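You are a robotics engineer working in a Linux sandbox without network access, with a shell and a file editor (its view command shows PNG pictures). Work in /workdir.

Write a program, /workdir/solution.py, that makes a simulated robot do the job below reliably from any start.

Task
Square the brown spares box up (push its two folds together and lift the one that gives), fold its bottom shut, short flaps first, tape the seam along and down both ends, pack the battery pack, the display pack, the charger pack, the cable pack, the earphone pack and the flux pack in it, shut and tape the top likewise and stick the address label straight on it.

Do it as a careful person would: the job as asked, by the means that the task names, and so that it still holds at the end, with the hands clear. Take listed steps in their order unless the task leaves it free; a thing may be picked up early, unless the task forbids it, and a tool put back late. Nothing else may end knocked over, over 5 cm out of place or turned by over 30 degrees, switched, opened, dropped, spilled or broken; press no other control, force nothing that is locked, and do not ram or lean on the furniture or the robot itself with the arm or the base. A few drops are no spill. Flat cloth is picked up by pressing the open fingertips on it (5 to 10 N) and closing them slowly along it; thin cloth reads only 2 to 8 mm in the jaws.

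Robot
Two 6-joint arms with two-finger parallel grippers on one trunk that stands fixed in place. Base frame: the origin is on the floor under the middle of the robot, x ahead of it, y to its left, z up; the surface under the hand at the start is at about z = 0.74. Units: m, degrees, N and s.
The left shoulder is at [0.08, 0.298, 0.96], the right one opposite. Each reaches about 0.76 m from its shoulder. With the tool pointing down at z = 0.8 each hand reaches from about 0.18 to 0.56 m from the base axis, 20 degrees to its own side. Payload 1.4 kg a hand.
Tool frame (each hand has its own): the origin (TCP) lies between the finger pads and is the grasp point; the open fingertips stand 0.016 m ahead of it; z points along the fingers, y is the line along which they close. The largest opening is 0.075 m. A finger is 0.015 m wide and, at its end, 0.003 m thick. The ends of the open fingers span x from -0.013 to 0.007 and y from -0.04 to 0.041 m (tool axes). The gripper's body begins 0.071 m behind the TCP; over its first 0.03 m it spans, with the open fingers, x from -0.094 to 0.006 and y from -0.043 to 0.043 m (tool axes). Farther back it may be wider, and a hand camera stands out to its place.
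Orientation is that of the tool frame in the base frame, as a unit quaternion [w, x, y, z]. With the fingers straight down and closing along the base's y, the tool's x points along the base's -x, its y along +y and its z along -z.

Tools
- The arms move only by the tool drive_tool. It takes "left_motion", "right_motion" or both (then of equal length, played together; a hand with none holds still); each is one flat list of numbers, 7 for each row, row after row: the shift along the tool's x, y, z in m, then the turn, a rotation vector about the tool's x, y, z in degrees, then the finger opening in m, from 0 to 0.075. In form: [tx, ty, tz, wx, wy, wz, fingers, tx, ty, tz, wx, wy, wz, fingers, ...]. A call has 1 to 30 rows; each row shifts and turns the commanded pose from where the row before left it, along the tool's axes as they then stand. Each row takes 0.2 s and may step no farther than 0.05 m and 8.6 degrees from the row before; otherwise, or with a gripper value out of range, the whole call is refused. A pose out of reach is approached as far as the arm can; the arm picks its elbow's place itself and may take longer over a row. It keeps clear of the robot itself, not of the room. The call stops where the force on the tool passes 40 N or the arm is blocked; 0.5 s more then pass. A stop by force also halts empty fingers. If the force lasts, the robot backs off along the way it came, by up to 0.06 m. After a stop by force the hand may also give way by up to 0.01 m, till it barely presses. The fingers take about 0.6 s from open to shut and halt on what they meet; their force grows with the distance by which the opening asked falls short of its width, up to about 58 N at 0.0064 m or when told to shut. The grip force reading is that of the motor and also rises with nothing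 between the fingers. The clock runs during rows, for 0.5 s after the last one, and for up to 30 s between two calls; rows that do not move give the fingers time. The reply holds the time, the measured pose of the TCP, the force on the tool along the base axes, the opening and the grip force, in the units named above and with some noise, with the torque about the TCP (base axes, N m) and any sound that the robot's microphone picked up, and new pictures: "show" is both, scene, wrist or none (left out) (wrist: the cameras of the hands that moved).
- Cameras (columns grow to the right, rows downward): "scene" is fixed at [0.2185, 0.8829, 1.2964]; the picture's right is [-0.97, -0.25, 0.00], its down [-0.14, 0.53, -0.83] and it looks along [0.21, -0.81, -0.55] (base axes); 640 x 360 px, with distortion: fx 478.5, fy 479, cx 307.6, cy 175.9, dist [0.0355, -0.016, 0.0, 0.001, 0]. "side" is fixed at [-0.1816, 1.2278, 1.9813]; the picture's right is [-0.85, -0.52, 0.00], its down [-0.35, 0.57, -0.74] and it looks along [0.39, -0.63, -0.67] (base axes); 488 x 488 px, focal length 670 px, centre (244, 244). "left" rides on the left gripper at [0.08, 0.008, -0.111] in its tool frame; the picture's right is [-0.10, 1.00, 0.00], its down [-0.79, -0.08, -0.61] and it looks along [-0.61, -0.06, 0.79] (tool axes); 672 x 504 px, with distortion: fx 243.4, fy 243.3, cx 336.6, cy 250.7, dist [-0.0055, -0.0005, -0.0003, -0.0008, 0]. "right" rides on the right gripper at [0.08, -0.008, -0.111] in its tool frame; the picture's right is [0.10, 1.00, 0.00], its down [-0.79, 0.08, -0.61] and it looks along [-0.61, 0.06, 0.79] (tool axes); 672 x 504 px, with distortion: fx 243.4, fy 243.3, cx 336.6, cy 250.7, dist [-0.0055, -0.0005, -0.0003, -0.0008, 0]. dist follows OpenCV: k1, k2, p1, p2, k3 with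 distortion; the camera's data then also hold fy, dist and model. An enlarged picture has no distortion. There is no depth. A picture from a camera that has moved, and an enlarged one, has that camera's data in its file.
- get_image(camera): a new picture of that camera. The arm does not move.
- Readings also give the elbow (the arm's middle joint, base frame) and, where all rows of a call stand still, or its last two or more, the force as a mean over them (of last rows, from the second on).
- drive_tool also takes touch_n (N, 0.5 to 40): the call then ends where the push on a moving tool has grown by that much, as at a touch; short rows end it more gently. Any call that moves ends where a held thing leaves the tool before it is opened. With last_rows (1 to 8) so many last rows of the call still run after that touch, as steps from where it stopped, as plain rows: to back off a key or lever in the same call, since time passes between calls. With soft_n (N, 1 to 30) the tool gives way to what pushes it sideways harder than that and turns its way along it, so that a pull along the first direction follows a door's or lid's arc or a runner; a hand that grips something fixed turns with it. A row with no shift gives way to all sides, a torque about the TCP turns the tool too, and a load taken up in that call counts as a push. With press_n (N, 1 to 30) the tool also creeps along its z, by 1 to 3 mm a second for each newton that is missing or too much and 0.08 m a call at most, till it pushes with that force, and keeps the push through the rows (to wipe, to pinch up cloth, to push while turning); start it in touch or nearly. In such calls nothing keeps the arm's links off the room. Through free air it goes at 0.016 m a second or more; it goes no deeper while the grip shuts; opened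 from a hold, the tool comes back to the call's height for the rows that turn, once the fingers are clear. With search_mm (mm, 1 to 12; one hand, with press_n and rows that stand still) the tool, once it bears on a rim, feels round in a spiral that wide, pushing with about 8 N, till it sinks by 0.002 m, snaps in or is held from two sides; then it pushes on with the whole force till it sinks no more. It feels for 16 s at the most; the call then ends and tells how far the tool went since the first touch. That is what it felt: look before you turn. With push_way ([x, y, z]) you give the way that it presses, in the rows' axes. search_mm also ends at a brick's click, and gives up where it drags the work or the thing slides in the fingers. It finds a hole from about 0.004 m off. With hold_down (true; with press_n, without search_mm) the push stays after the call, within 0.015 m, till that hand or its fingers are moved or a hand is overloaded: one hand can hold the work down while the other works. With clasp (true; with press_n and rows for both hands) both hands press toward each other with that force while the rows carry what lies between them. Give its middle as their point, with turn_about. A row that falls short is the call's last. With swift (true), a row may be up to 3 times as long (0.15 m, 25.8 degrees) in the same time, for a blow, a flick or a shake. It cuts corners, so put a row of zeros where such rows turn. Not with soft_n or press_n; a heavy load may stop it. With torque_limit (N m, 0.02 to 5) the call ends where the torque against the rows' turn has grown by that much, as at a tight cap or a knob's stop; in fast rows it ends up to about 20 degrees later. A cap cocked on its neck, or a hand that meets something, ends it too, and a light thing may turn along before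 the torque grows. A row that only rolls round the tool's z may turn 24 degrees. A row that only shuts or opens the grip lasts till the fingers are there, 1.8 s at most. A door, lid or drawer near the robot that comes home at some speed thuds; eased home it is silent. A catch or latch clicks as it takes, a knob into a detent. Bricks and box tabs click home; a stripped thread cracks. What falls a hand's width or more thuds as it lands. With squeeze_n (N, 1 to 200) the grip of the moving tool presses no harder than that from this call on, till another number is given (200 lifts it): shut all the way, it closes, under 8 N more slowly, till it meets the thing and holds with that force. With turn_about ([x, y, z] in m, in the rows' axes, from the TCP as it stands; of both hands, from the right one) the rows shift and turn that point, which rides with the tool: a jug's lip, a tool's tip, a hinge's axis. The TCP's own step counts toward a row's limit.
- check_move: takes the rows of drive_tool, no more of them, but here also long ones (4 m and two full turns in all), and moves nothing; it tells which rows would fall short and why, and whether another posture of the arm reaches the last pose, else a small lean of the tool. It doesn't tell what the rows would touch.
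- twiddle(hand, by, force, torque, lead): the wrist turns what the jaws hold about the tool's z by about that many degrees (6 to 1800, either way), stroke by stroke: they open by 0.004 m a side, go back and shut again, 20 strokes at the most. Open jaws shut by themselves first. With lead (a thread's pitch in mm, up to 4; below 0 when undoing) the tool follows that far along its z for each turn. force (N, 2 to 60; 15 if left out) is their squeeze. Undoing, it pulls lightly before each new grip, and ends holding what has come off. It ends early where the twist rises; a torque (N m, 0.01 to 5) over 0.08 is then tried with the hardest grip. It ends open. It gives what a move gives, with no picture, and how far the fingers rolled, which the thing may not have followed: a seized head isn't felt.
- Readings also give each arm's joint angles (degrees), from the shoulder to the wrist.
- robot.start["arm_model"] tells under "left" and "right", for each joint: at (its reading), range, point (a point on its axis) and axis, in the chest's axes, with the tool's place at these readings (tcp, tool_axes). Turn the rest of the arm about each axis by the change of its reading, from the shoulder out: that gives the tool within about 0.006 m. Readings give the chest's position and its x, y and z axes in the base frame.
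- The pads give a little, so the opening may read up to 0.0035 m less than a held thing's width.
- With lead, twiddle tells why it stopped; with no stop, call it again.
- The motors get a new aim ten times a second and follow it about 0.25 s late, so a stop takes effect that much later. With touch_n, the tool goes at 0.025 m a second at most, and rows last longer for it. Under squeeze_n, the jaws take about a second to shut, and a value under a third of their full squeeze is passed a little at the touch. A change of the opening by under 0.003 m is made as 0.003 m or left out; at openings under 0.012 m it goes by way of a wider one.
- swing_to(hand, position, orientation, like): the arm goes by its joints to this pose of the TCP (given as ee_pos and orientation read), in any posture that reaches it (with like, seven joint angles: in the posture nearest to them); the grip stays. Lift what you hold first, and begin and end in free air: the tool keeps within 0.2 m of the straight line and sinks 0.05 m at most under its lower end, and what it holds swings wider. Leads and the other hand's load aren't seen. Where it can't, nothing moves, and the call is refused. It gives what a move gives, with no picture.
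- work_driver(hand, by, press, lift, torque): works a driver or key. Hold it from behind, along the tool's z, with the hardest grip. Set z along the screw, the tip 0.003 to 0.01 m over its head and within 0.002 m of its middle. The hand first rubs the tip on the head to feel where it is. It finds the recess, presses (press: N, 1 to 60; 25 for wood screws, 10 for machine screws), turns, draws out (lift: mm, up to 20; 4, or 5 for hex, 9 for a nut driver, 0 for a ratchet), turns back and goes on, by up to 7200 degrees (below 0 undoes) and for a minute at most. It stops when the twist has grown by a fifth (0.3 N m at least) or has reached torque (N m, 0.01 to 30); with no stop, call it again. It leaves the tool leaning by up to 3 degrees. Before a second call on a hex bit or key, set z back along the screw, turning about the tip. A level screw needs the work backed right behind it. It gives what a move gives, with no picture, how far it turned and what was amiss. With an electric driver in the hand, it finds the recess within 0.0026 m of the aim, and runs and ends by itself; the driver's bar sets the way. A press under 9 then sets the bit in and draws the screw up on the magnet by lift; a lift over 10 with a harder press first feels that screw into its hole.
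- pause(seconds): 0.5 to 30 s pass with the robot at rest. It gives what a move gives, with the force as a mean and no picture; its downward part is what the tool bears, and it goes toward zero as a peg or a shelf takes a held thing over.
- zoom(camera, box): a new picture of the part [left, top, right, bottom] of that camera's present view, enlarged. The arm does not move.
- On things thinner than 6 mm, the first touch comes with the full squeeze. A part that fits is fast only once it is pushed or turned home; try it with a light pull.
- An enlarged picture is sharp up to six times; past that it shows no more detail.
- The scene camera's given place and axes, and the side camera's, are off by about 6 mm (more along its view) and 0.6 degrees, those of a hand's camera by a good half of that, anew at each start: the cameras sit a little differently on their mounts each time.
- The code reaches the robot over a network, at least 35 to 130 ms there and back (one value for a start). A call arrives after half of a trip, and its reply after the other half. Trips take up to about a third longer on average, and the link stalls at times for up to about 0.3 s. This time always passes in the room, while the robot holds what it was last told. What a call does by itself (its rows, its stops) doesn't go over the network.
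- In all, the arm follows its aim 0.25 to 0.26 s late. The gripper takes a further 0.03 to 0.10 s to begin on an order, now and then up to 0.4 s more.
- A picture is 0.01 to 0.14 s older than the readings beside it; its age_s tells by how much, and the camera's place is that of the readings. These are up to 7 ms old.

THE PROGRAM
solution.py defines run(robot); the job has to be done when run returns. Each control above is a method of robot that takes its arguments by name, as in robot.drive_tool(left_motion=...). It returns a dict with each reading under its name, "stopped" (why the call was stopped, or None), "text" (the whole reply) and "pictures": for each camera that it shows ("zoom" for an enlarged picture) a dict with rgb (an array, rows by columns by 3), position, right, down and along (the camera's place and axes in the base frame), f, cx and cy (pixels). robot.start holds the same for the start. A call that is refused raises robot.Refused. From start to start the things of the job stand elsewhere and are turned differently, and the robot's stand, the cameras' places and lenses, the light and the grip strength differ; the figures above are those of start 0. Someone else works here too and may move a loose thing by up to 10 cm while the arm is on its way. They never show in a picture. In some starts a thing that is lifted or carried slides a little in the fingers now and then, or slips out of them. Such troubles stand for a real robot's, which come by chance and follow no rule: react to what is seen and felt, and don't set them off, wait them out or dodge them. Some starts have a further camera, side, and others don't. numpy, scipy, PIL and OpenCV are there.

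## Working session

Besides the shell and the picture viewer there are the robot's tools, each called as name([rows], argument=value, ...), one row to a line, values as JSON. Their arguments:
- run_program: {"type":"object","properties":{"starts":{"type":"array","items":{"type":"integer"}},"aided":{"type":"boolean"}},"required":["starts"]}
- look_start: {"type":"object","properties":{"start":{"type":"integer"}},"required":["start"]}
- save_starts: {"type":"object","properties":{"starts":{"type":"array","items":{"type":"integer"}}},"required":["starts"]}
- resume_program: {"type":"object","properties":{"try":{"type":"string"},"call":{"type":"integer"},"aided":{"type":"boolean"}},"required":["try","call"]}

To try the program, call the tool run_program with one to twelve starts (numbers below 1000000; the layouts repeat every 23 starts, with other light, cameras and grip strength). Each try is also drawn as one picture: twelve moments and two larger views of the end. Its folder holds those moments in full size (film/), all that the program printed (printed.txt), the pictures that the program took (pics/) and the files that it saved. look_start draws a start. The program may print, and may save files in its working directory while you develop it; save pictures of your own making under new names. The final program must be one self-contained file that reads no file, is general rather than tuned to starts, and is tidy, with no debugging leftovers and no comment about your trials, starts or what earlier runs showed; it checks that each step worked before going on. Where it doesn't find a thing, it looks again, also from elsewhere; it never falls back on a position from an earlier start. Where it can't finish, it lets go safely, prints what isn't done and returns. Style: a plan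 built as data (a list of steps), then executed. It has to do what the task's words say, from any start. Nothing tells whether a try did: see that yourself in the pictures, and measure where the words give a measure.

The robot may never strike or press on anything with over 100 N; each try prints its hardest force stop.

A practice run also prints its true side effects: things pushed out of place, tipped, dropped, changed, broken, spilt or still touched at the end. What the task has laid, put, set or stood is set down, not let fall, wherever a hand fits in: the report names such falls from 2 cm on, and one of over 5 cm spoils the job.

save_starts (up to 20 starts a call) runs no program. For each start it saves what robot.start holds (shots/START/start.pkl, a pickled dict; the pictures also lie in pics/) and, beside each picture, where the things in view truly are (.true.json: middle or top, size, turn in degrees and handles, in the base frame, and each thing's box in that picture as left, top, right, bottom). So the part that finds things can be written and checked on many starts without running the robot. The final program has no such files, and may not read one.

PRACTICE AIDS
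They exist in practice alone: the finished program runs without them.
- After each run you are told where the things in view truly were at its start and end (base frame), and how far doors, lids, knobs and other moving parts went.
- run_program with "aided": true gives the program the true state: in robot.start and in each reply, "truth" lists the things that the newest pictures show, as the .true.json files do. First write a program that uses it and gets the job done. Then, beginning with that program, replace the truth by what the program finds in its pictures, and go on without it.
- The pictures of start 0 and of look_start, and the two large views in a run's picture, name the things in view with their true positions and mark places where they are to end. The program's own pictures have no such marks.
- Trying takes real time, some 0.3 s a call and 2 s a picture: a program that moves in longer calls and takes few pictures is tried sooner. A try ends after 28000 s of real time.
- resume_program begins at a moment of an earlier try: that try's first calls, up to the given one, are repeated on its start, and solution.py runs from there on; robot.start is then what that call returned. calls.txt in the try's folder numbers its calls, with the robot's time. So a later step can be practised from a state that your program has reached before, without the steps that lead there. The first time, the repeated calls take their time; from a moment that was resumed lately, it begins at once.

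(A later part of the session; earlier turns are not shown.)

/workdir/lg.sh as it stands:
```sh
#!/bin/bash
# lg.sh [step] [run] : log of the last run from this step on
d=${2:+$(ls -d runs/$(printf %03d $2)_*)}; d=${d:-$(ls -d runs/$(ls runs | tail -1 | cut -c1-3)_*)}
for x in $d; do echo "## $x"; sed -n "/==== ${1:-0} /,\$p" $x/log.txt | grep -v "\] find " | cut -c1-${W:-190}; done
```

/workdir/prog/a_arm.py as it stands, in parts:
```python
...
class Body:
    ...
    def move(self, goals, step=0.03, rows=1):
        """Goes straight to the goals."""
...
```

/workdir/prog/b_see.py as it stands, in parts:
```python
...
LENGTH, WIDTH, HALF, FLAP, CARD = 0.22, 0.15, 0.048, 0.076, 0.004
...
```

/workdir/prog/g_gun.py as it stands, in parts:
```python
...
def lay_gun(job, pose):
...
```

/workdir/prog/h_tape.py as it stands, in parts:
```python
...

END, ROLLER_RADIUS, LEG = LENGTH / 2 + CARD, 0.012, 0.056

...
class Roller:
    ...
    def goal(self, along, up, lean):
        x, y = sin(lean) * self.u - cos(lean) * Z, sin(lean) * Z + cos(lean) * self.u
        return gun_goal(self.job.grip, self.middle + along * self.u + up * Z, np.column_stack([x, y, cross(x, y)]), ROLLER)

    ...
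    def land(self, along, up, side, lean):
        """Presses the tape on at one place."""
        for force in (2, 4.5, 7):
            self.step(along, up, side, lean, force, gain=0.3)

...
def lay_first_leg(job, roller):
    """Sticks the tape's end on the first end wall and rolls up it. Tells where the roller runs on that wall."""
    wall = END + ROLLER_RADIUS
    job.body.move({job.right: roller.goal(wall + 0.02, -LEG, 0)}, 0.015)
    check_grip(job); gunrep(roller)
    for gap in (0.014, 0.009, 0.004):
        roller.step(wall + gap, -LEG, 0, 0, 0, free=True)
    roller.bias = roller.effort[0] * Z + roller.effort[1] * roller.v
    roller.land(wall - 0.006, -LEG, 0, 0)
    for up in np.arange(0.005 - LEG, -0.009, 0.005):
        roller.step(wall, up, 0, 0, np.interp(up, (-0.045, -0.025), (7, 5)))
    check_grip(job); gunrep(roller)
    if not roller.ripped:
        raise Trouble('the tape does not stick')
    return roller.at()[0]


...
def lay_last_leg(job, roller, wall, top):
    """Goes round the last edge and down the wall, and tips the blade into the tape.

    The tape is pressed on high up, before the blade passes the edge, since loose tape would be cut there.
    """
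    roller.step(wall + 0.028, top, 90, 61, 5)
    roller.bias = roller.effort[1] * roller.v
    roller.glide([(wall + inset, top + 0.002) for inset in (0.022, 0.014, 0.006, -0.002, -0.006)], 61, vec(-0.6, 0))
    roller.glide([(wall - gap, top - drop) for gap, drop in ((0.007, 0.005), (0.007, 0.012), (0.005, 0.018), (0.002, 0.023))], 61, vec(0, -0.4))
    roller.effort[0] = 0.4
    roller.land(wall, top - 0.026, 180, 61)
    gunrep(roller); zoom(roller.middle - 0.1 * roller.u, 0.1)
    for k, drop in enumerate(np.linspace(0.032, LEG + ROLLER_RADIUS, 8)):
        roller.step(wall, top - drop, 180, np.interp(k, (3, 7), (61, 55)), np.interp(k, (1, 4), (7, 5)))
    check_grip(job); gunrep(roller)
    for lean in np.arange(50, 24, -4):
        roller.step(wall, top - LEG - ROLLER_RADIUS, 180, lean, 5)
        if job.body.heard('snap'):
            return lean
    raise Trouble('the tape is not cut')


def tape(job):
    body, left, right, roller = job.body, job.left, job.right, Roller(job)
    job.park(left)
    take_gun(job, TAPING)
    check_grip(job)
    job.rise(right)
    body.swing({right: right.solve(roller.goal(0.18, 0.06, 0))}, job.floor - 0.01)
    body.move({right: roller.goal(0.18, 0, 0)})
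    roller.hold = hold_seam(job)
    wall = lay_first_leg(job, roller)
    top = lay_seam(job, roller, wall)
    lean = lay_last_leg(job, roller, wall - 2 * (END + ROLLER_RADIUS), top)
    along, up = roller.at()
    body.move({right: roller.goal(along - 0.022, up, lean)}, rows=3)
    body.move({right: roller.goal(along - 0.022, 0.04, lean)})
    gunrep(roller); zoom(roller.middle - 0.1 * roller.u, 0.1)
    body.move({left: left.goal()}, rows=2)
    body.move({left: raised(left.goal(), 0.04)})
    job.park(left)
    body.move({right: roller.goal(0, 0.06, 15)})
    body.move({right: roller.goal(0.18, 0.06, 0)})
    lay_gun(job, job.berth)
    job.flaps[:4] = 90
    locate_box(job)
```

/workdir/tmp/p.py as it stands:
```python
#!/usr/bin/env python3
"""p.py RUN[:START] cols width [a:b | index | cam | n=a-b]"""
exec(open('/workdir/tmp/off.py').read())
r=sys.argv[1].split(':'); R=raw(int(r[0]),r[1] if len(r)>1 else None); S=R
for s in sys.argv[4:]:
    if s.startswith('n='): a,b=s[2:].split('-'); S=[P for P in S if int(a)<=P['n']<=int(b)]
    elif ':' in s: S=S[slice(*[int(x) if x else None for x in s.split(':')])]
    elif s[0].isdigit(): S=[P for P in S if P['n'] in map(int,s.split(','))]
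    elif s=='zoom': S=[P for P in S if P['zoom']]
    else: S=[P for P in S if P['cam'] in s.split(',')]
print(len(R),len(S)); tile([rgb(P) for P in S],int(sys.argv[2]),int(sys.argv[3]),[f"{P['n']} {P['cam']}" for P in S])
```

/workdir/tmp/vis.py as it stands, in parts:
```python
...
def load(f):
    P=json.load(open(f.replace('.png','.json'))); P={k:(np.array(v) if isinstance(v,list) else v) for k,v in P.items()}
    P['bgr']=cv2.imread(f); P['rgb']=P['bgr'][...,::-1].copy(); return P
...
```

```bash
cd /workdir && W=110 ./lg.sh 9 | grep -v "side 90 lean [1-5][0-9]\|press\|grip\|GUN"; python3 tmp/p.py 73 2 560 zoom
```

```text
## runs/073_start22
[367] ==== 9 tape the bottom  clock 543.5
[372] gun [0.4746 -0.346 47.95] (0.484 -0.346 0.769) 48
[375] close ([0.4727 -0.3478 47.81] [0.002384 0.002057 0.3339] 0.91 91)
[379] lifted r tip [0.456 -0.395 0.852] e [1 1 -2] F (-0.4 -0.1 -5.6) g 0.0219
[388] low T: c=[0.4606 -0.02675 0.864] front=[0.418, -0.091, 0.864] yaw=-31.0 tilt=90 th=[87.4] FB=51 KB=52 LB
[397] side 0 lean 0 at [149 -41] miss [-15 -14] N 0 [0 0] 
[398] side 0 lean 0 at [133 -62] miss [6 9] N 0 [-0.9 -0.7] 
[399] side 0 lean 0 at [125 -66] miss [10 4] N 0 [-0.9 0.2] 
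[400] side 0 lean 0 at [124 -63] miss [7 3] N 2 [0.1 -0.1] 
[401] side 0 lean 0 at [122 -62] miss [6 3] N 4.5 [0.4 -0.2] 
[402] side 0 lean 0 at [119 -62] miss [6 3] N 7 [0.7 -0.2] 
[403] side 0 lean 0 at [117 -56] miss [5 2] N 7 [1 -0.2] 
[404] side 0 lean 0 at [117 -49] miss [3 2] N 7 [1.5 -0.4] 
[405] side 0 lean 0 at [117 -44] miss [3 2] N 6.6 [1.8 -0.4] rip
[406] side 0 lean 0 at [117 -36] miss [-0 1] N 6.1 [2 -0.3] 
[407] side 0 lean 0 at [118 -30] miss [-1 1] N 5.6 [1.8 -0.1] rip
[408] side 0 lean 0 at [118 -23] miss [-3 -0] N 5.1 [1.6 0.2] 
[409] side 0 lean 0 at [118 -22] miss [1 -1] N 5 [1.1 0.4] 
[410] side 0 lean 0 at [119 -14] miss [-2 -1] N 5 [1.3 0.2] rip
[411] side 0 lean 0 at [118 -7] miss [-4 -1] N 5 [1.2 0.3] 
[414] glide [118 27] [116 20] 
[415] glide [90 17] [94 16] rip
[416] side 90 lean 0 at [90 16] miss [-3 -2] N 2 [0.4 0.4] 
[417] side 90 lean 0 at [89 15] miss [-3 -0] N 4.5 [0.3 0.3] 
[418] side 90 lean 0 at [90 14] miss [-2 1] N 7 [0.3 0.2] 
[419] side 90 lean 0 at [89 15] miss [4 0] N 5.5 [0.2 0.3] 
[420] side 90 lean 0 at [81 15] miss [4 -4] N 5.5 [0.4 0.4] rip
[421] side 90 lean 1 at [73 15] miss [5 -2] N 5.5 [0.5 -0.1] 
[422] side 90 lean 2 at [60 15] miss [0 -1] N 5.5 [0.7 -0.3] rip
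[423] side 90 lean 2 at [54 14] miss [2 -1] N 5.5 [0.7 -0.5] 
[424] side 90 lean 2 at [47 15] miss [3 0] N 5.5 [0.7 -0.6] rip
[425] side 90 lean 3 at [35 15] miss [-1 -1] N 5.5 [0.8 -0.5] 
[436] side 90 lean 6 at [22 14] miss [-6 1] N 5.5 [0.8 -0.7] rip
[452] side 90 lean 61 at [-89 10] miss [3 2] N 5.5 [0.4 -0.1] rip
[453] side 90 lean 61 at [-104 10] miss [2 1] N 5 [0.8 -0.3] rip
[454] glide [-141 10] [-140 12] 
[455] glide [-137 -13] [-136 -13] 
[456] side 180 lean 61 at [-131 -15] miss [1 5] N 2 [0.4 -0.4] 
[457] side 180 lean 61 at [-128 -16] miss [-0 4] N 4.5 [0.6 0.1] rip
[458] side 180 lean 61 at [-120 -17] miss [-1 7] N 7 [0.8 0.5] 
[461] side 180 lean 61 at [-120 -23] miss [-1 3] N 7 [1 1.2] rip
[462] side 180 lean 61 at [-120 -26] miss [1 1] N 7 [1.2 1.8] 
[463] side 180 lean 61 at [-121 -32] miss [0 -1] N 6.333 [1.4 2.1] 
[464] side 180 lean 61 at [-121 -38] miss [-1 -1] N 5.667 [1.4 1.9] 
[465] side 180 lean 60 at [-120 -42] miss [1 -2] N 5 [1.2 1.7] 
[466] side 180 lean 58 at [-120 -47] miss [0 -1] N 5 [1.1 1.3] 
[467] side 180 lean 56 at [-120 -50] miss [3 -2] N 5 [0.9 1] 
[468] side 180 lean 55 at [-120 -58] miss [0 -0] N 5 [1.2 1] 
[471] side 180 lean 50 at [-119 -57] miss [1 -0] N 5 [1.2 0.9] 
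[472] side 180 lean 46 at [-118 -59] miss [-2 1] N 5 [1.2 0.9] 
[473] side 180 lean 42 at [-118 -59] miss [-1 1] N 5 [1.1 0.9] 
[474] TEXT (heard: snap)
[474] side 180 lean 38 at [-118 -58] miss [-0 1] N 5 [1 1] 
[483] REACH right tape move 6 7 -46 [6 45 28 48 41 -24]
[491] down r tip [0.457 -0.402 0.746] e [-1 -3 2] F (-4.2 1.7 4.3) g 0.0219
[501] standing [0.4587 -0.02693 -27.96 87.72] 0.8229 395 T: c=[0.4662 -0.02761 0.864] front=[0.427, -0.094, 0.
[501] done T: c=[0.4662 -0.02761 0.864] front=[0.427, -0.094, 0.864] yaw=-28.0 tilt=90 th=[87.4] FB=90 KB=90 L
27 2
```

View /workdir/tmp/m.png

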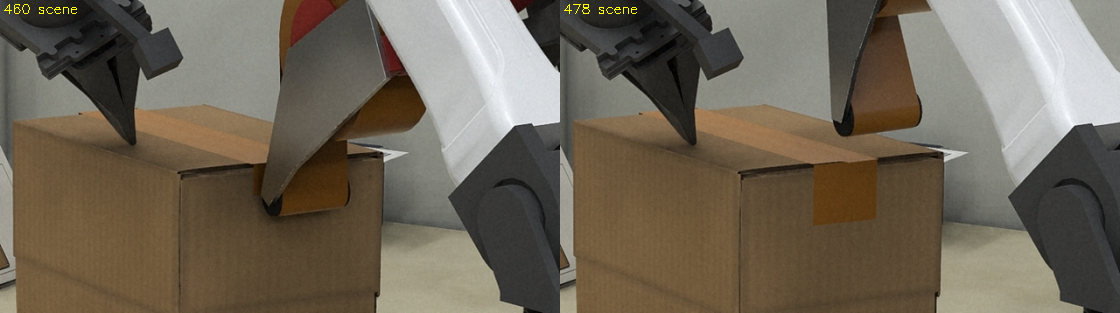

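```bash
cd /workdir && python3 - <<'E'
p='prog/h_tape.py'; s=open(p).read()
s=s.replace("0.012, 0.056","0.012, 0.062").replace("for force in (2, 4.5, 7):","for force in (2, 4, 6):")
s=s.replace("np.interp(up, (-0.045, -0.025), (7, 5))","5.5").replace("np.interp(k, (1, 4), (7, 5))","5")
s=s.replace("for gap in (0.014, 0.009, 0.004):","for gap in (0.016, 0.012, 0.008, 0.004):")
s=s.replace("""    body.move({right: roller.goal(0, 0.06, 15)})
    body.move({right: roller.goal(0.18, 0.06, 0)})
    lay_gun(job, job.berth)
    job.flaps[:4] = 90
""","""    job.flaps[:4], job.floor = 90, job.middle + HALF + 0.025
    lay_gun(job, job.berth)
""")
open(p,'w').write(s)
E
cat exp/e31.py; echo ------; cat exp/e32.py; echo -----; cat exp/e34.py; grep -n "def " exp/h.py
```

```text
def run(robot):
    b=B(robot); c,u,v=boxpose(b,0.915); b.A=np.column_stack([u,v,Z]); gun=dict(centre=[0.376,-0.291,0.769],yaw=-82)
    P=lambda s,z,n: (*tool(GF,c+s*u+z*Z,gunR(-u,n)),0)
    b.move(right=P(-0.145,-0.055,-35),n=3); b.move(right=P(-0.145,0.04,-35)); b.zoom('scene',c-0.1*u-0.03*Z,0.1)
    p,M=b.goal('left'); b.move(left=(p,M),n=2); b.move(left=(p+0.04*Z,M)); b.move(left=(V(0.36,0.25,1.0),frame(-Z+0.4*X,-X)))
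    b.move(right=P(0.1,0.06,-10)); parkgun(b,gun); look(b); print(b.T['red tape gun'])
    b.zoom('side',c,0.17); b.zoom('scene',c-0.03*Z,0.16); b.zoom('scene',V(0.85,0.05,0.88),0.2); b.zoom('side',V(0.85,0.05,0.88),0.25)
    c,u,v=boxpose(b,0.915); m,u=shove(b,c,np.degrees(np.arctan2(u[1],u[0])),V(0.42,0.0,0),-75,0.86); look(b)
    c,u,v=boxpose(b,0.915); m=c-0.083*Z+0.018*v
    clasp(b,m,u,0.01); clasp(b,m,u,0,3.5,n=3); b.rep('clasp')
    clasp(b,m+0.03*Z,u,0,3.5,n=3); boxrep(b); clasp(b,m+0.07*Z,u,0,3.5,n=3); boxrep(b); b.call('pause',seconds=1.5); boxrep(b)
------
def run(robot):
    b=B(robot); t=b.T['box']; u=az(t['yaw']); v=cross(Z,u); b.A=np.column_stack([u,v,Z])
    c=V(*t['centre']); m,u=shove(b,c,t['yaw'],V(0.36,-0.02,0),-75,0.8); look(b); t=b.T['box']; u=az(t['yaw']); v=cross(Z,u)
    m=V(*t['centre'][:2],0.74+0.062)+0.035*v
    clasp(b,m,u,0.01); clasp(b,m,u,0,3.5,n=3); b.trim('left','right'); b.rep('clasp')
    for z in (0.82,0.835,0.848,0.856):
        clasp(b,V(*m[:2],z),u,0,3.5,n=3); b.call('pause',seconds=0.5); print(z,tip(b,'left')[2].round(3),end=''); boxrep(b)
    m[2]=0.826; clasp(b,m,u,0,3.5,step=0.008); boxrep(b); clasp(b,m,u,0.02,n=3); look(b)
    c,u,v=boxpose(b,0.84); m,u=shove(b,c,yawof(u),V(0.41,-0.02,0),-36,0.79); clasp(b,m+0.2*Z,u,0.04); home(b,'left','right'); look(b)
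    c,u,v=boxpose(b,0.84)
    for name,du,row,z in (('battery',-0.029,1,0.768),('display',0.029,1,0.768),('charger',-0.027,-1,0.772),('cable',0,1,0.792),('earphone',0.028,-1,0.772),('flux',0,-1,0.807)):
        t=b.T[name+' pack']; pick(b,t); place(b,c,u,du,row,z,t['size'][0]); b.call('get_image',camera='left'); look(b); c,u,v=boxpose(b,0.84)
        t=b.T[name+' pack']; print('   ->',((V(*t['centre'])-c*V(1,1,0))@np.column_stack([u,v,Z])).round(3),t['yaw'],t['tilt'])
-----
def run(robot):
    b=B(robot)
    c,u,v=boxpose(b,0.84); m,u=shove(b,c,yawof(u),V(0.40,-0.03,0),-36,0.79); clasp(b,m+0.2*Z,u,0.04); home(b,'left','right'); look(b)
    c,u,v=boxpose(b,0.84)
    for name,du,row,z in (('battery',-0.057,1,0.748),('display',0.057,1,0.748),('charger',0,1,0.744),('cable',0,1,0.78),('earphone',0,-1,0.744)):
        t=b.T[name+' pack']; pick(b,t,off=0.011,depth=0.008); place(b,c,u,du,row,t,z); b.call('get_image',camera='left'); look(b); c,u,v=boxpose(b,0.84)
        t=b.T[name+' pack']; print('   ->',((V(*t['centre'])-c*V(1,1,0))@np.column_stack([u,v,Z])).round(3),t['yaw'],t['tilt'])
    home(b,'left'); m,u=shove(b,c,yawof(u),V(0.40,-0.02,0),-80,0.79,F=4); clasp(b,m+0.2*Z,u,0.04); look(b)
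    c,u,v=boxpose(b,0.835); shorts(b,c,u,roll=10); b.call('get_image',camera='left')
1:def look(b,pic=False):
5:def tip(b,h): p,R=b.pose(h); return p+R@TIP
6:def boxpose(b,hinge=0.909):
8:def clasp(b,m,u,gap,F=0,**k):
12:def gunrep(b,tag,c,u,cam='scene'):
20:def lookat(b,h,cam,target,half=0.1,roll=0):
26:def compliance(h,q,point):
30:    def __init__(s,b,c,u): s.b=b; s.c=c; s.u=u; s.v=cross(Z,u); s.T=0; s.S=0; s.log=[]
31:    def at(s):
33:    def world(s,a): return a[0]*s.u+a[1]*s.v+a[2]*Z
34:    def step(s,p,a,n,N,gain=0.6,free=False,rows=1):
45:def fit(h,t,z,x,need=8):
53:def clasp(b,m,u,gap,F=0,**k):
56:def servo(b,F,gain=0.6,fmax=14,rows=1,tag='',**goals):
62:def put(t,R,g,o): return t-R@o,R,g
63:def point(b,h,o): p,M=b.pose(h); return p+M@o
64:def fold(b,c,w,H,R,g,o,beta,S,Rs,gs,os,r=0.055,half=0.075):
85:def holdA(b,c,u,at=-0.02,N=22):
92:def pickgun(b,gun):
98:def holdB(b,c,u,at=-0.01,N=18):
105:def parkgun(b,gun):
109:def shove(b,c0,yaw0,c1,yaw1,z,F=3):
114:def yawof(u): return np.degrees(np.arctan2(u[1],u[0]))
115:def home(b,*hs): b.move(**{h:(V(0.33,0.24*SIDE[h],1.0),frame(-Z+0.4*X,-X)) for h in hs})
116:def pick(b,t,off=0.008,depth=0.009):
126:def place(b,c,u,du,row,z,g):
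131:def boxpose(b,hinge=0.909):
135:def place(b,c,u,du,row,t,floor):
141:def shorts(b,c,u,top=150,roll=0):
143:    def F(s,phi,r,out=0,f=0):
```

```bash
cd /workdir && sed -n 116,160p exp/h.py; echo ----; cat exp/e35.py; echo ----; cat exp/e36.py; python3 - <<'E'
import pickle,numpy as np
J=pickle.load(open('tmp/jobs.pkl','rb'))
for s,j in sorted(J.items()): print(s,'edge %.2f wall %.2f'%(j['edge'],j['wall']),'gun',j['gun'].round(2),'label',j['label'].round(2),' '.join('%s(%.2f,%.2f)'%(k[:2],*v[:2]) for k,v in j['packs'].items()))
E
```

```text
def pick(b,t,off=0.008,depth=0.009):
    c=V(*t['centre']); top=c+Z*t['size'][2]/2; e=unit((c-V(0.06,0.3,0))*V(1,1,0)); best=None
    for lean in range(0,45,3):
        for k in (90,-90):
            x=az(t['yaw']+k); R=frame(-Z*cosd(lean)+x*np.sign(x@e)*sind(lean),x); p=tipP(top+off*x-depth*Z,R)[0]; m=min(ik('left',p+dz*Z,R)[1] for dz in(0,0.04))
            if best is None or m>best[0]: best=m,p,R,lean
        if best[0]>5: break
    m,p,R,lean=best; print('pick',t['name'],round(m),lean); b.g['left']=0.07
    up=fit('left',p+0.2*Z,R[:,2],R[:,0]); b.swing(left=ik('left',*up)[0]); b.move(left=(p+0.035*Z,R)); b.move(left=(p,R),step=0.012); b.trim('left'); b.rep('at',['left'])
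    b.grip('left',0,squeeze_n=14); b.move(left=(p+0.04*Z,R)); b.move(left=up); print('   held',b.last['left_grip_width'],b.last['left_grasp_force'])
def place(b,c,u,du,row,z,g):
    v=cross(Z,u); x=row*v; R=frame(-Z+0.16*x+0.0*u,x); t=V(*c[:2],0)+du*u; H='left'
    b.swing(left=ik(H,*fit(H,t+0.02*x+0.96*Z,R[:,2],x))[0]); b.move(left=fit(H,t+0.025*x+0.89*Z,R[:,2],x,4)); b.move(left=fit(H,t+0.04*x+0.85*Z,R[:,2],x,4),step=0.015); b.move(left=tipP(t+0.04*x+max(z,0.8)*Z,R),step=0.012); b.trim(H)
    b.move(left=tipP(t+0.04*x+z*Z,R),step=0.008); b.rep('low',[H]); b.zoom('scene',c,0.16)
    b.grip(H,g+0.006); b.move(left=fit(H,t+0.04*x+0.85*Z,R[:,2],x,4),step=0.02); b.move(left=fit(H,t+0.025*x+0.96*Z,R[:,2],x))
def boxpose(b,hinge=0.909):
    t=b.T['box']; u=az(t['yaw']); u*=-np.sign(u[1]); v=cross(Z,u); f=V(*t['centre'])
    o=[V(*b.T[k]['centre']) for k in('box left wall','box back wall','box right wall') if k in b.T][0]
    c=f+0.0755*v*np.sign((o-f)@v); c[2]=hinge; return c,u,v
def place(b,c,u,du,row,t,floor):
    v=cross(Z,u); x=row*v; R=frame(-Z+0.16*x,x); m=V(*c[:2],0)+du*u; H='left'; w,l,h=t['size']; out=0.069-l/2+0.011; z=floor+h-0.008
    b.swing(left=ik(H,*fit(H,m+0.02*x+0.96*Z,R[:,2],x))[0]); b.move(left=fit(H,m+0.025*x+0.89*Z,R[:,2],x,4)); b.move(left=fit(H,m+(out-0.008)*x+0.85*Z,R[:,2],x,4),step=0.015); zz=min(z+0.028,max(z+0.004,0.80))
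    b.move(left=tipP(m+(out-0.008)*x+zz*Z,R),step=0.012); b.trim(H); b.move(left=tipP(m+(out+0.004)*x+zz*Z,R),n=3)
    b.move(left=tipP(m+(out+0.001)*x+(z-0.002)*Z,R),step=0.008); b.rep('low',[H])
    b.grip(H,w+0.007); b.move(left=fit(H,m+(out-0.005)*x+0.85*Z,R[:,2],x,4),step=0.02); b.move(left=fit(H,m+0.025*x+0.96*Z,R[:,2],x))
def shorts(b,c,u,top=150,roll=0):
    v=cross(Z,u)
    def F(s,phi,r,out=0,f=0):
        tilt=np.interp(phi,[90,150],[18,12]); t=c+s*u*(0.11+out-r*sind(phi))+Z*r*cosd(phi)+0.003*v; h='left' if s<0 else 'right'
        return (*fit(h,t,-Z*cosd(tilt)-s*u*sind(tilt)+0.25*v,-v*cosd(roll)+s*u*sind(roll),4),0,(TIP,-f*(s*u*cosd(phi)+Z*sind(phi))))
    both=lambda P:{h:[F(s,p,r,0,f) for p,r,f in P] for h,s in(('left',-1),('right',1))}
    b.move(left=F(-1,0,0.12,out=0.03)[:3],right=F(1,0,0.12,out=0.03)[:3]); b.move(left=F(-1,0,0.055,out=0.02)[:3],right=F(1,0,0.055,out=0.02)[:3])
    for a,e in((0,45),(45,90),(90,top-7)):
        b.play(both([(p,np.interp(p,[0,60,150],[0.055,0.052,0.044]),np.interp(p,[0,30,150],[2,7,7])) for p in np.arange(a,e,7.5)+7.5])); b.rep(e); look(b)
    b.call('pause',seconds=8); look(b); b.zoom('side',c,0.2)
    for P in(((145,0.048,3),(137,0.053,1),(130,0.058,0)),((120,0.064,0),(110,0.068,0),(100,0.068,0),(85,0.068,0),(60,0.06,0),(30,0.06,0))):
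        b.play(both(P))
    b.move(left=F(-1,0,0.12,out=0.03)[:3],right=F(1,0,0.12,out=0.03)[:3]); look(b)
----
def run(robot):
    b=B(robot); look(b); c,u,v=boxpose(b,0.84); m,u=shove(b,c,yawof(u),V(0.44,-0.02,0),-33,0.80,F=5); clasp(b,m+0.2*Z,u,0.04); look(b)
    c,u,v=boxpose(b,0.839); b.A=np.column_stack([u,v,Z]); print(c,yawof(u))
    RR=frame(-Z+0.36*v,-v); oR=V(-0.01,0,0.016); RL=frame(u*sind(35)-Z*cosd(35),-u); oL=V(0,0.003*np.sign(RL[:,1]@-v),0.016)
    Rs=frame(-Z+0.9*v,-v); Ls=rot(u,-30)@RL
    b.move(left=put(c+0.11*v+0.13*Z,Ls,0,oL),right=put(c-0.105*v+0.13*Z,RR,0.06,oR))
    b.move(left=put(c+0.09*v-0.012*Z,Ls,0,oL),right=put(c-0.095*v+0.055*Z,RR,0.06,oR),step=0.02)
    fold(b,c,-v,'right',RR,0.06,oR,18,'left',Ls,0,oL); look(b); b.zoom('scene',c,0.17)
    c,u,v=boxpose(b,0.839)
    b.move(left=put(c+0.095*v+0.055*Z,RL,0,oL),right=put(c-0.105*v+0.06*Z,Rs,0.06,oR)); b.move(right=put(c-0.087*v-0.012*Z,Rs,0.06,oR),step=0.02)
    fold(b,c,v,'left',RL,0,oL,10,'right',Rs,0.06,oR); look(b); b.zoom('scene',c,0.17)
----
def run(robot):
    b=B(robot); c,u,v=boxpose(b,0.84); m,u=shove(b,c,yawof(u),V(0.39,-0.02,0),-80,0.79); clasp(b,m+0.2*Z,u,0.04); look(b)
    c,u,v=boxpose(b,0.835); roll=10
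    def F(s,phi,r,out=0,f=0):
        tilt=np.interp(phi,[90,150],[18,12]); t=c+s*u*(0.11+out-r*sind(phi))+Z*r*cosd(phi)+0.003*v; h='left' if s<0 else 'right'
        return (*fit(h,t,-Z*cosd(tilt)-s*u*sind(tilt)+0.25*v,-v*cosd(roll)+s*u*sind(roll),4),0,(TIP,-f*(s*u*cosd(phi)+Z*sind(phi))))
    both=lambda P:{h:[F(s,p,r,0,f) for p,r,f in P] for h,s in(('left',-1),('right',1))}
    b.move(left=F(-1,0,0.12,out=0.03)[:3],right=F(1,0,0.12,out=0.03)[:3]); b.move(left=F(-1,0,0.055,out=0.02)[:3],right=F(1,0,0.055,out=0.02)[:3])
    a=0
    def ang():
        b.call('get_image',camera='side'); return [b.T[f'box {k} top flap']['now'] for k in('left','right')]
    for top,hold in ((110,0.5),(110,3),(110,10),(110,30),(110,90),(110,0.5),(110,0.5),(110,0.5),(125,3),(125,30),(140,3),(140,30)):
        b.play(both([(p,0.052,np.interp(p,[0,30,150],[2,6,6])) for p in np.linspace(a,top,int((top-a)/7.5)+1)[1:]])); m0=ang()
        for k in range(int(np.ceil(hold/30))): b.call('pause',seconds=min(hold,30))
        m1=ang(); b.play(both([(p,0.052,0) for p in np.linspace(top,35,10)[1:]])); r0=ang(); b.call('pause',seconds=10); print(top,hold,m0,m1,r0,ang()); a=35
0 edge 0.28 wall -0.49 gun [ 0.46 -0.24  0.01] label [  0.6   -0.41 -83.78] ba(0.64,0.18) di(0.36,0.27) ch(0.54,0.33) ca(0.63,0.37) ea(0.35,0.42) fl(0.45,0.37)
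1 edge 0.19 wall -0.53 gun [ 0.45 -0.28 -6.03] label [  0.49  -0.45 -92.45] ba(0.26,0.26) di(0.60,0.36) ch(0.24,0.43) ca(0.50,0.32) ea(0.47,0.25) fl(0.35,0.36)
2 edge 0.29 wall -0.54 gun [ 0.49 -0.35  0.15] label [  0.71  -0.44 -81.2 ] ba(0.39,0.26) di(0.51,0.29) ch(0.49,0.41) ca(0.65,0.10) ea(0.70,0.38) fl(0.62,0.22)
3 edge 0.19 wall -0.53 gun [ 0.39 -0.29  2.87] label [  0.51  -0.44 -89.53] ba(0.46,0.32) di(0.28,0.26) ch(0.23,0.39) ca(0.54,0.14) ea(0.35,0.36) fl(0.59,0.30)
4 edge 0.19 wall -0.44 gun [ 0.37 -0.21 -3.41] label [   0.62   -0.26 -118.46] ba(0.55,0.42) di(0.35,0.52) ch(0.46,0.30) ca(0.41,0.41) ea(0.24,0.37) fl(0.33,0.33)
5 edge 0.28 wall -0.54 gun [ 0.48 -0.28 -8.46] label [  0.59  -0.45 -92.2 ] ba(0.43,0.41) di(0.69,0.36) ch(0.47,0.29) ca(0.61,0.09) ea(0.36,0.20) fl(0.66,0.24)
6 edge 0.18 wall -0.53 gun [ 0.36 -0.3   5.99] label [  0.58  -0.45 -85.99] ba(0.32,0.26) di(0.63,0.26) ch(0.44,0.34) ca(0.31,0.38) ea(0.23,0.30) fl(0.50,0.17)
7 edge 0.19 wall -0.49 gun [ 0.39 -0.25  2.53] label [  0.51  -0.4  -89.69] ba(0.23,0.28) di(0.28,0.46) ch(0.56,0.05) ca(0.52,0.19) ea(0.55,-0.05) fl(0.32,0.25)
8 edge 0.22 wall -0.49 gun [ 0.41 -0.24 -4.62] label [  0.54  -0.41 -92.7 ] ba(0.54,0.06) di(0.34,0.29) ch(0.34,0.49) ca(0.45,0.46) ea(0.54,0.37) fl(0.63,0.31)
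9 edge 0.34 wall -0.44 gun [ 0.52 -0.2   0.63] label [  0.66  -0.35 -91.53] ba(0.43,0.49) di(0.71,0.35) ch(0.71,0.20) ca(0.60,0.47) ea(0.55,0.31) fl(0.50,0.41)
10 edge 0.18 wall -0.48 gun [ 0.38 -0.23 -1.45] label [  0.48  -0.4  -94.54] ba(0.23,0.28) di(0.28,0.39) ch(0.61,0.25) ca(0.29,0.49) ea(0.56,0.38) fl(0.42,0.33)
11 edge 0.33 wall -0.43 gun [ 0.54 -0.17 -0.54] label [  0.67  -0.35 -81.85] ba(0.61,0.34) di(0.41,0.39) ch(0.50,0.33) ca(0.61,0.17) ea(0.71,0.29) fl(0.65,0.49)
14 edge 0.28 wall -0.44 gun [ 0.48 -0.2  -0.65] label [   0.71   -0.32 -119.72] ba(0.34,0.35) di(0.44,0.55) ch(0.56,0.31) ca(0.70,0.35) ea(0.66,0.22) fl(0.47,0.40)
15 edge 0.18 wall -0.53 gun [ 0.37 -0.3  23.44] label [   0.62   -0.38 -114.31] ba(0.23,0.26) di(0.29,0.35) ch(0.50,0.24) ca(0.38,0.26) ea(0.55,0.40) fl(0.47,0.06)
17 edge 0.14 wall -0.43 gun [ 0.37 -0.19  2.33] label [  0.48  -0.35 -89.27] ba(0.20,0.39) di(0.54,0.41) ch(0.33,0.34) ca(0.31,0.49) ea(0.51,0.16) fl(0.50,0.30)
20 edge 0.14 wall -0.49 gun [ 0.39 -0.23 -6.81] label [  0.31  -0.41 -88.57] ba(0.30,0.26) di(0.23,0.40) ch(0.42,0.29) ca(0.60,0.40) ea(0.31,0.47) fl(0.38,0.36)
21 edge 0.24 wall -0.59 gun [  0.43  -0.34 -13.51] label [  0.68  -0.43 -58.44] ba(0.31,0.25) di(0.30,0.37) ch(0.58,0.06) ca(0.63,0.32) ea(0.59,0.17) fl(0.54,0.28)
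22 edge 0.27 wall -0.59 gun [ 0.47 -0.35  2.25] label [  0.59  -0.5  -89.85] ba(0.60,0.32) di(0.38,0.30) ch(0.54,0.17) ca(0.62,0.23) ea(0.63,-0.14) fl(0.64,0.06)
```

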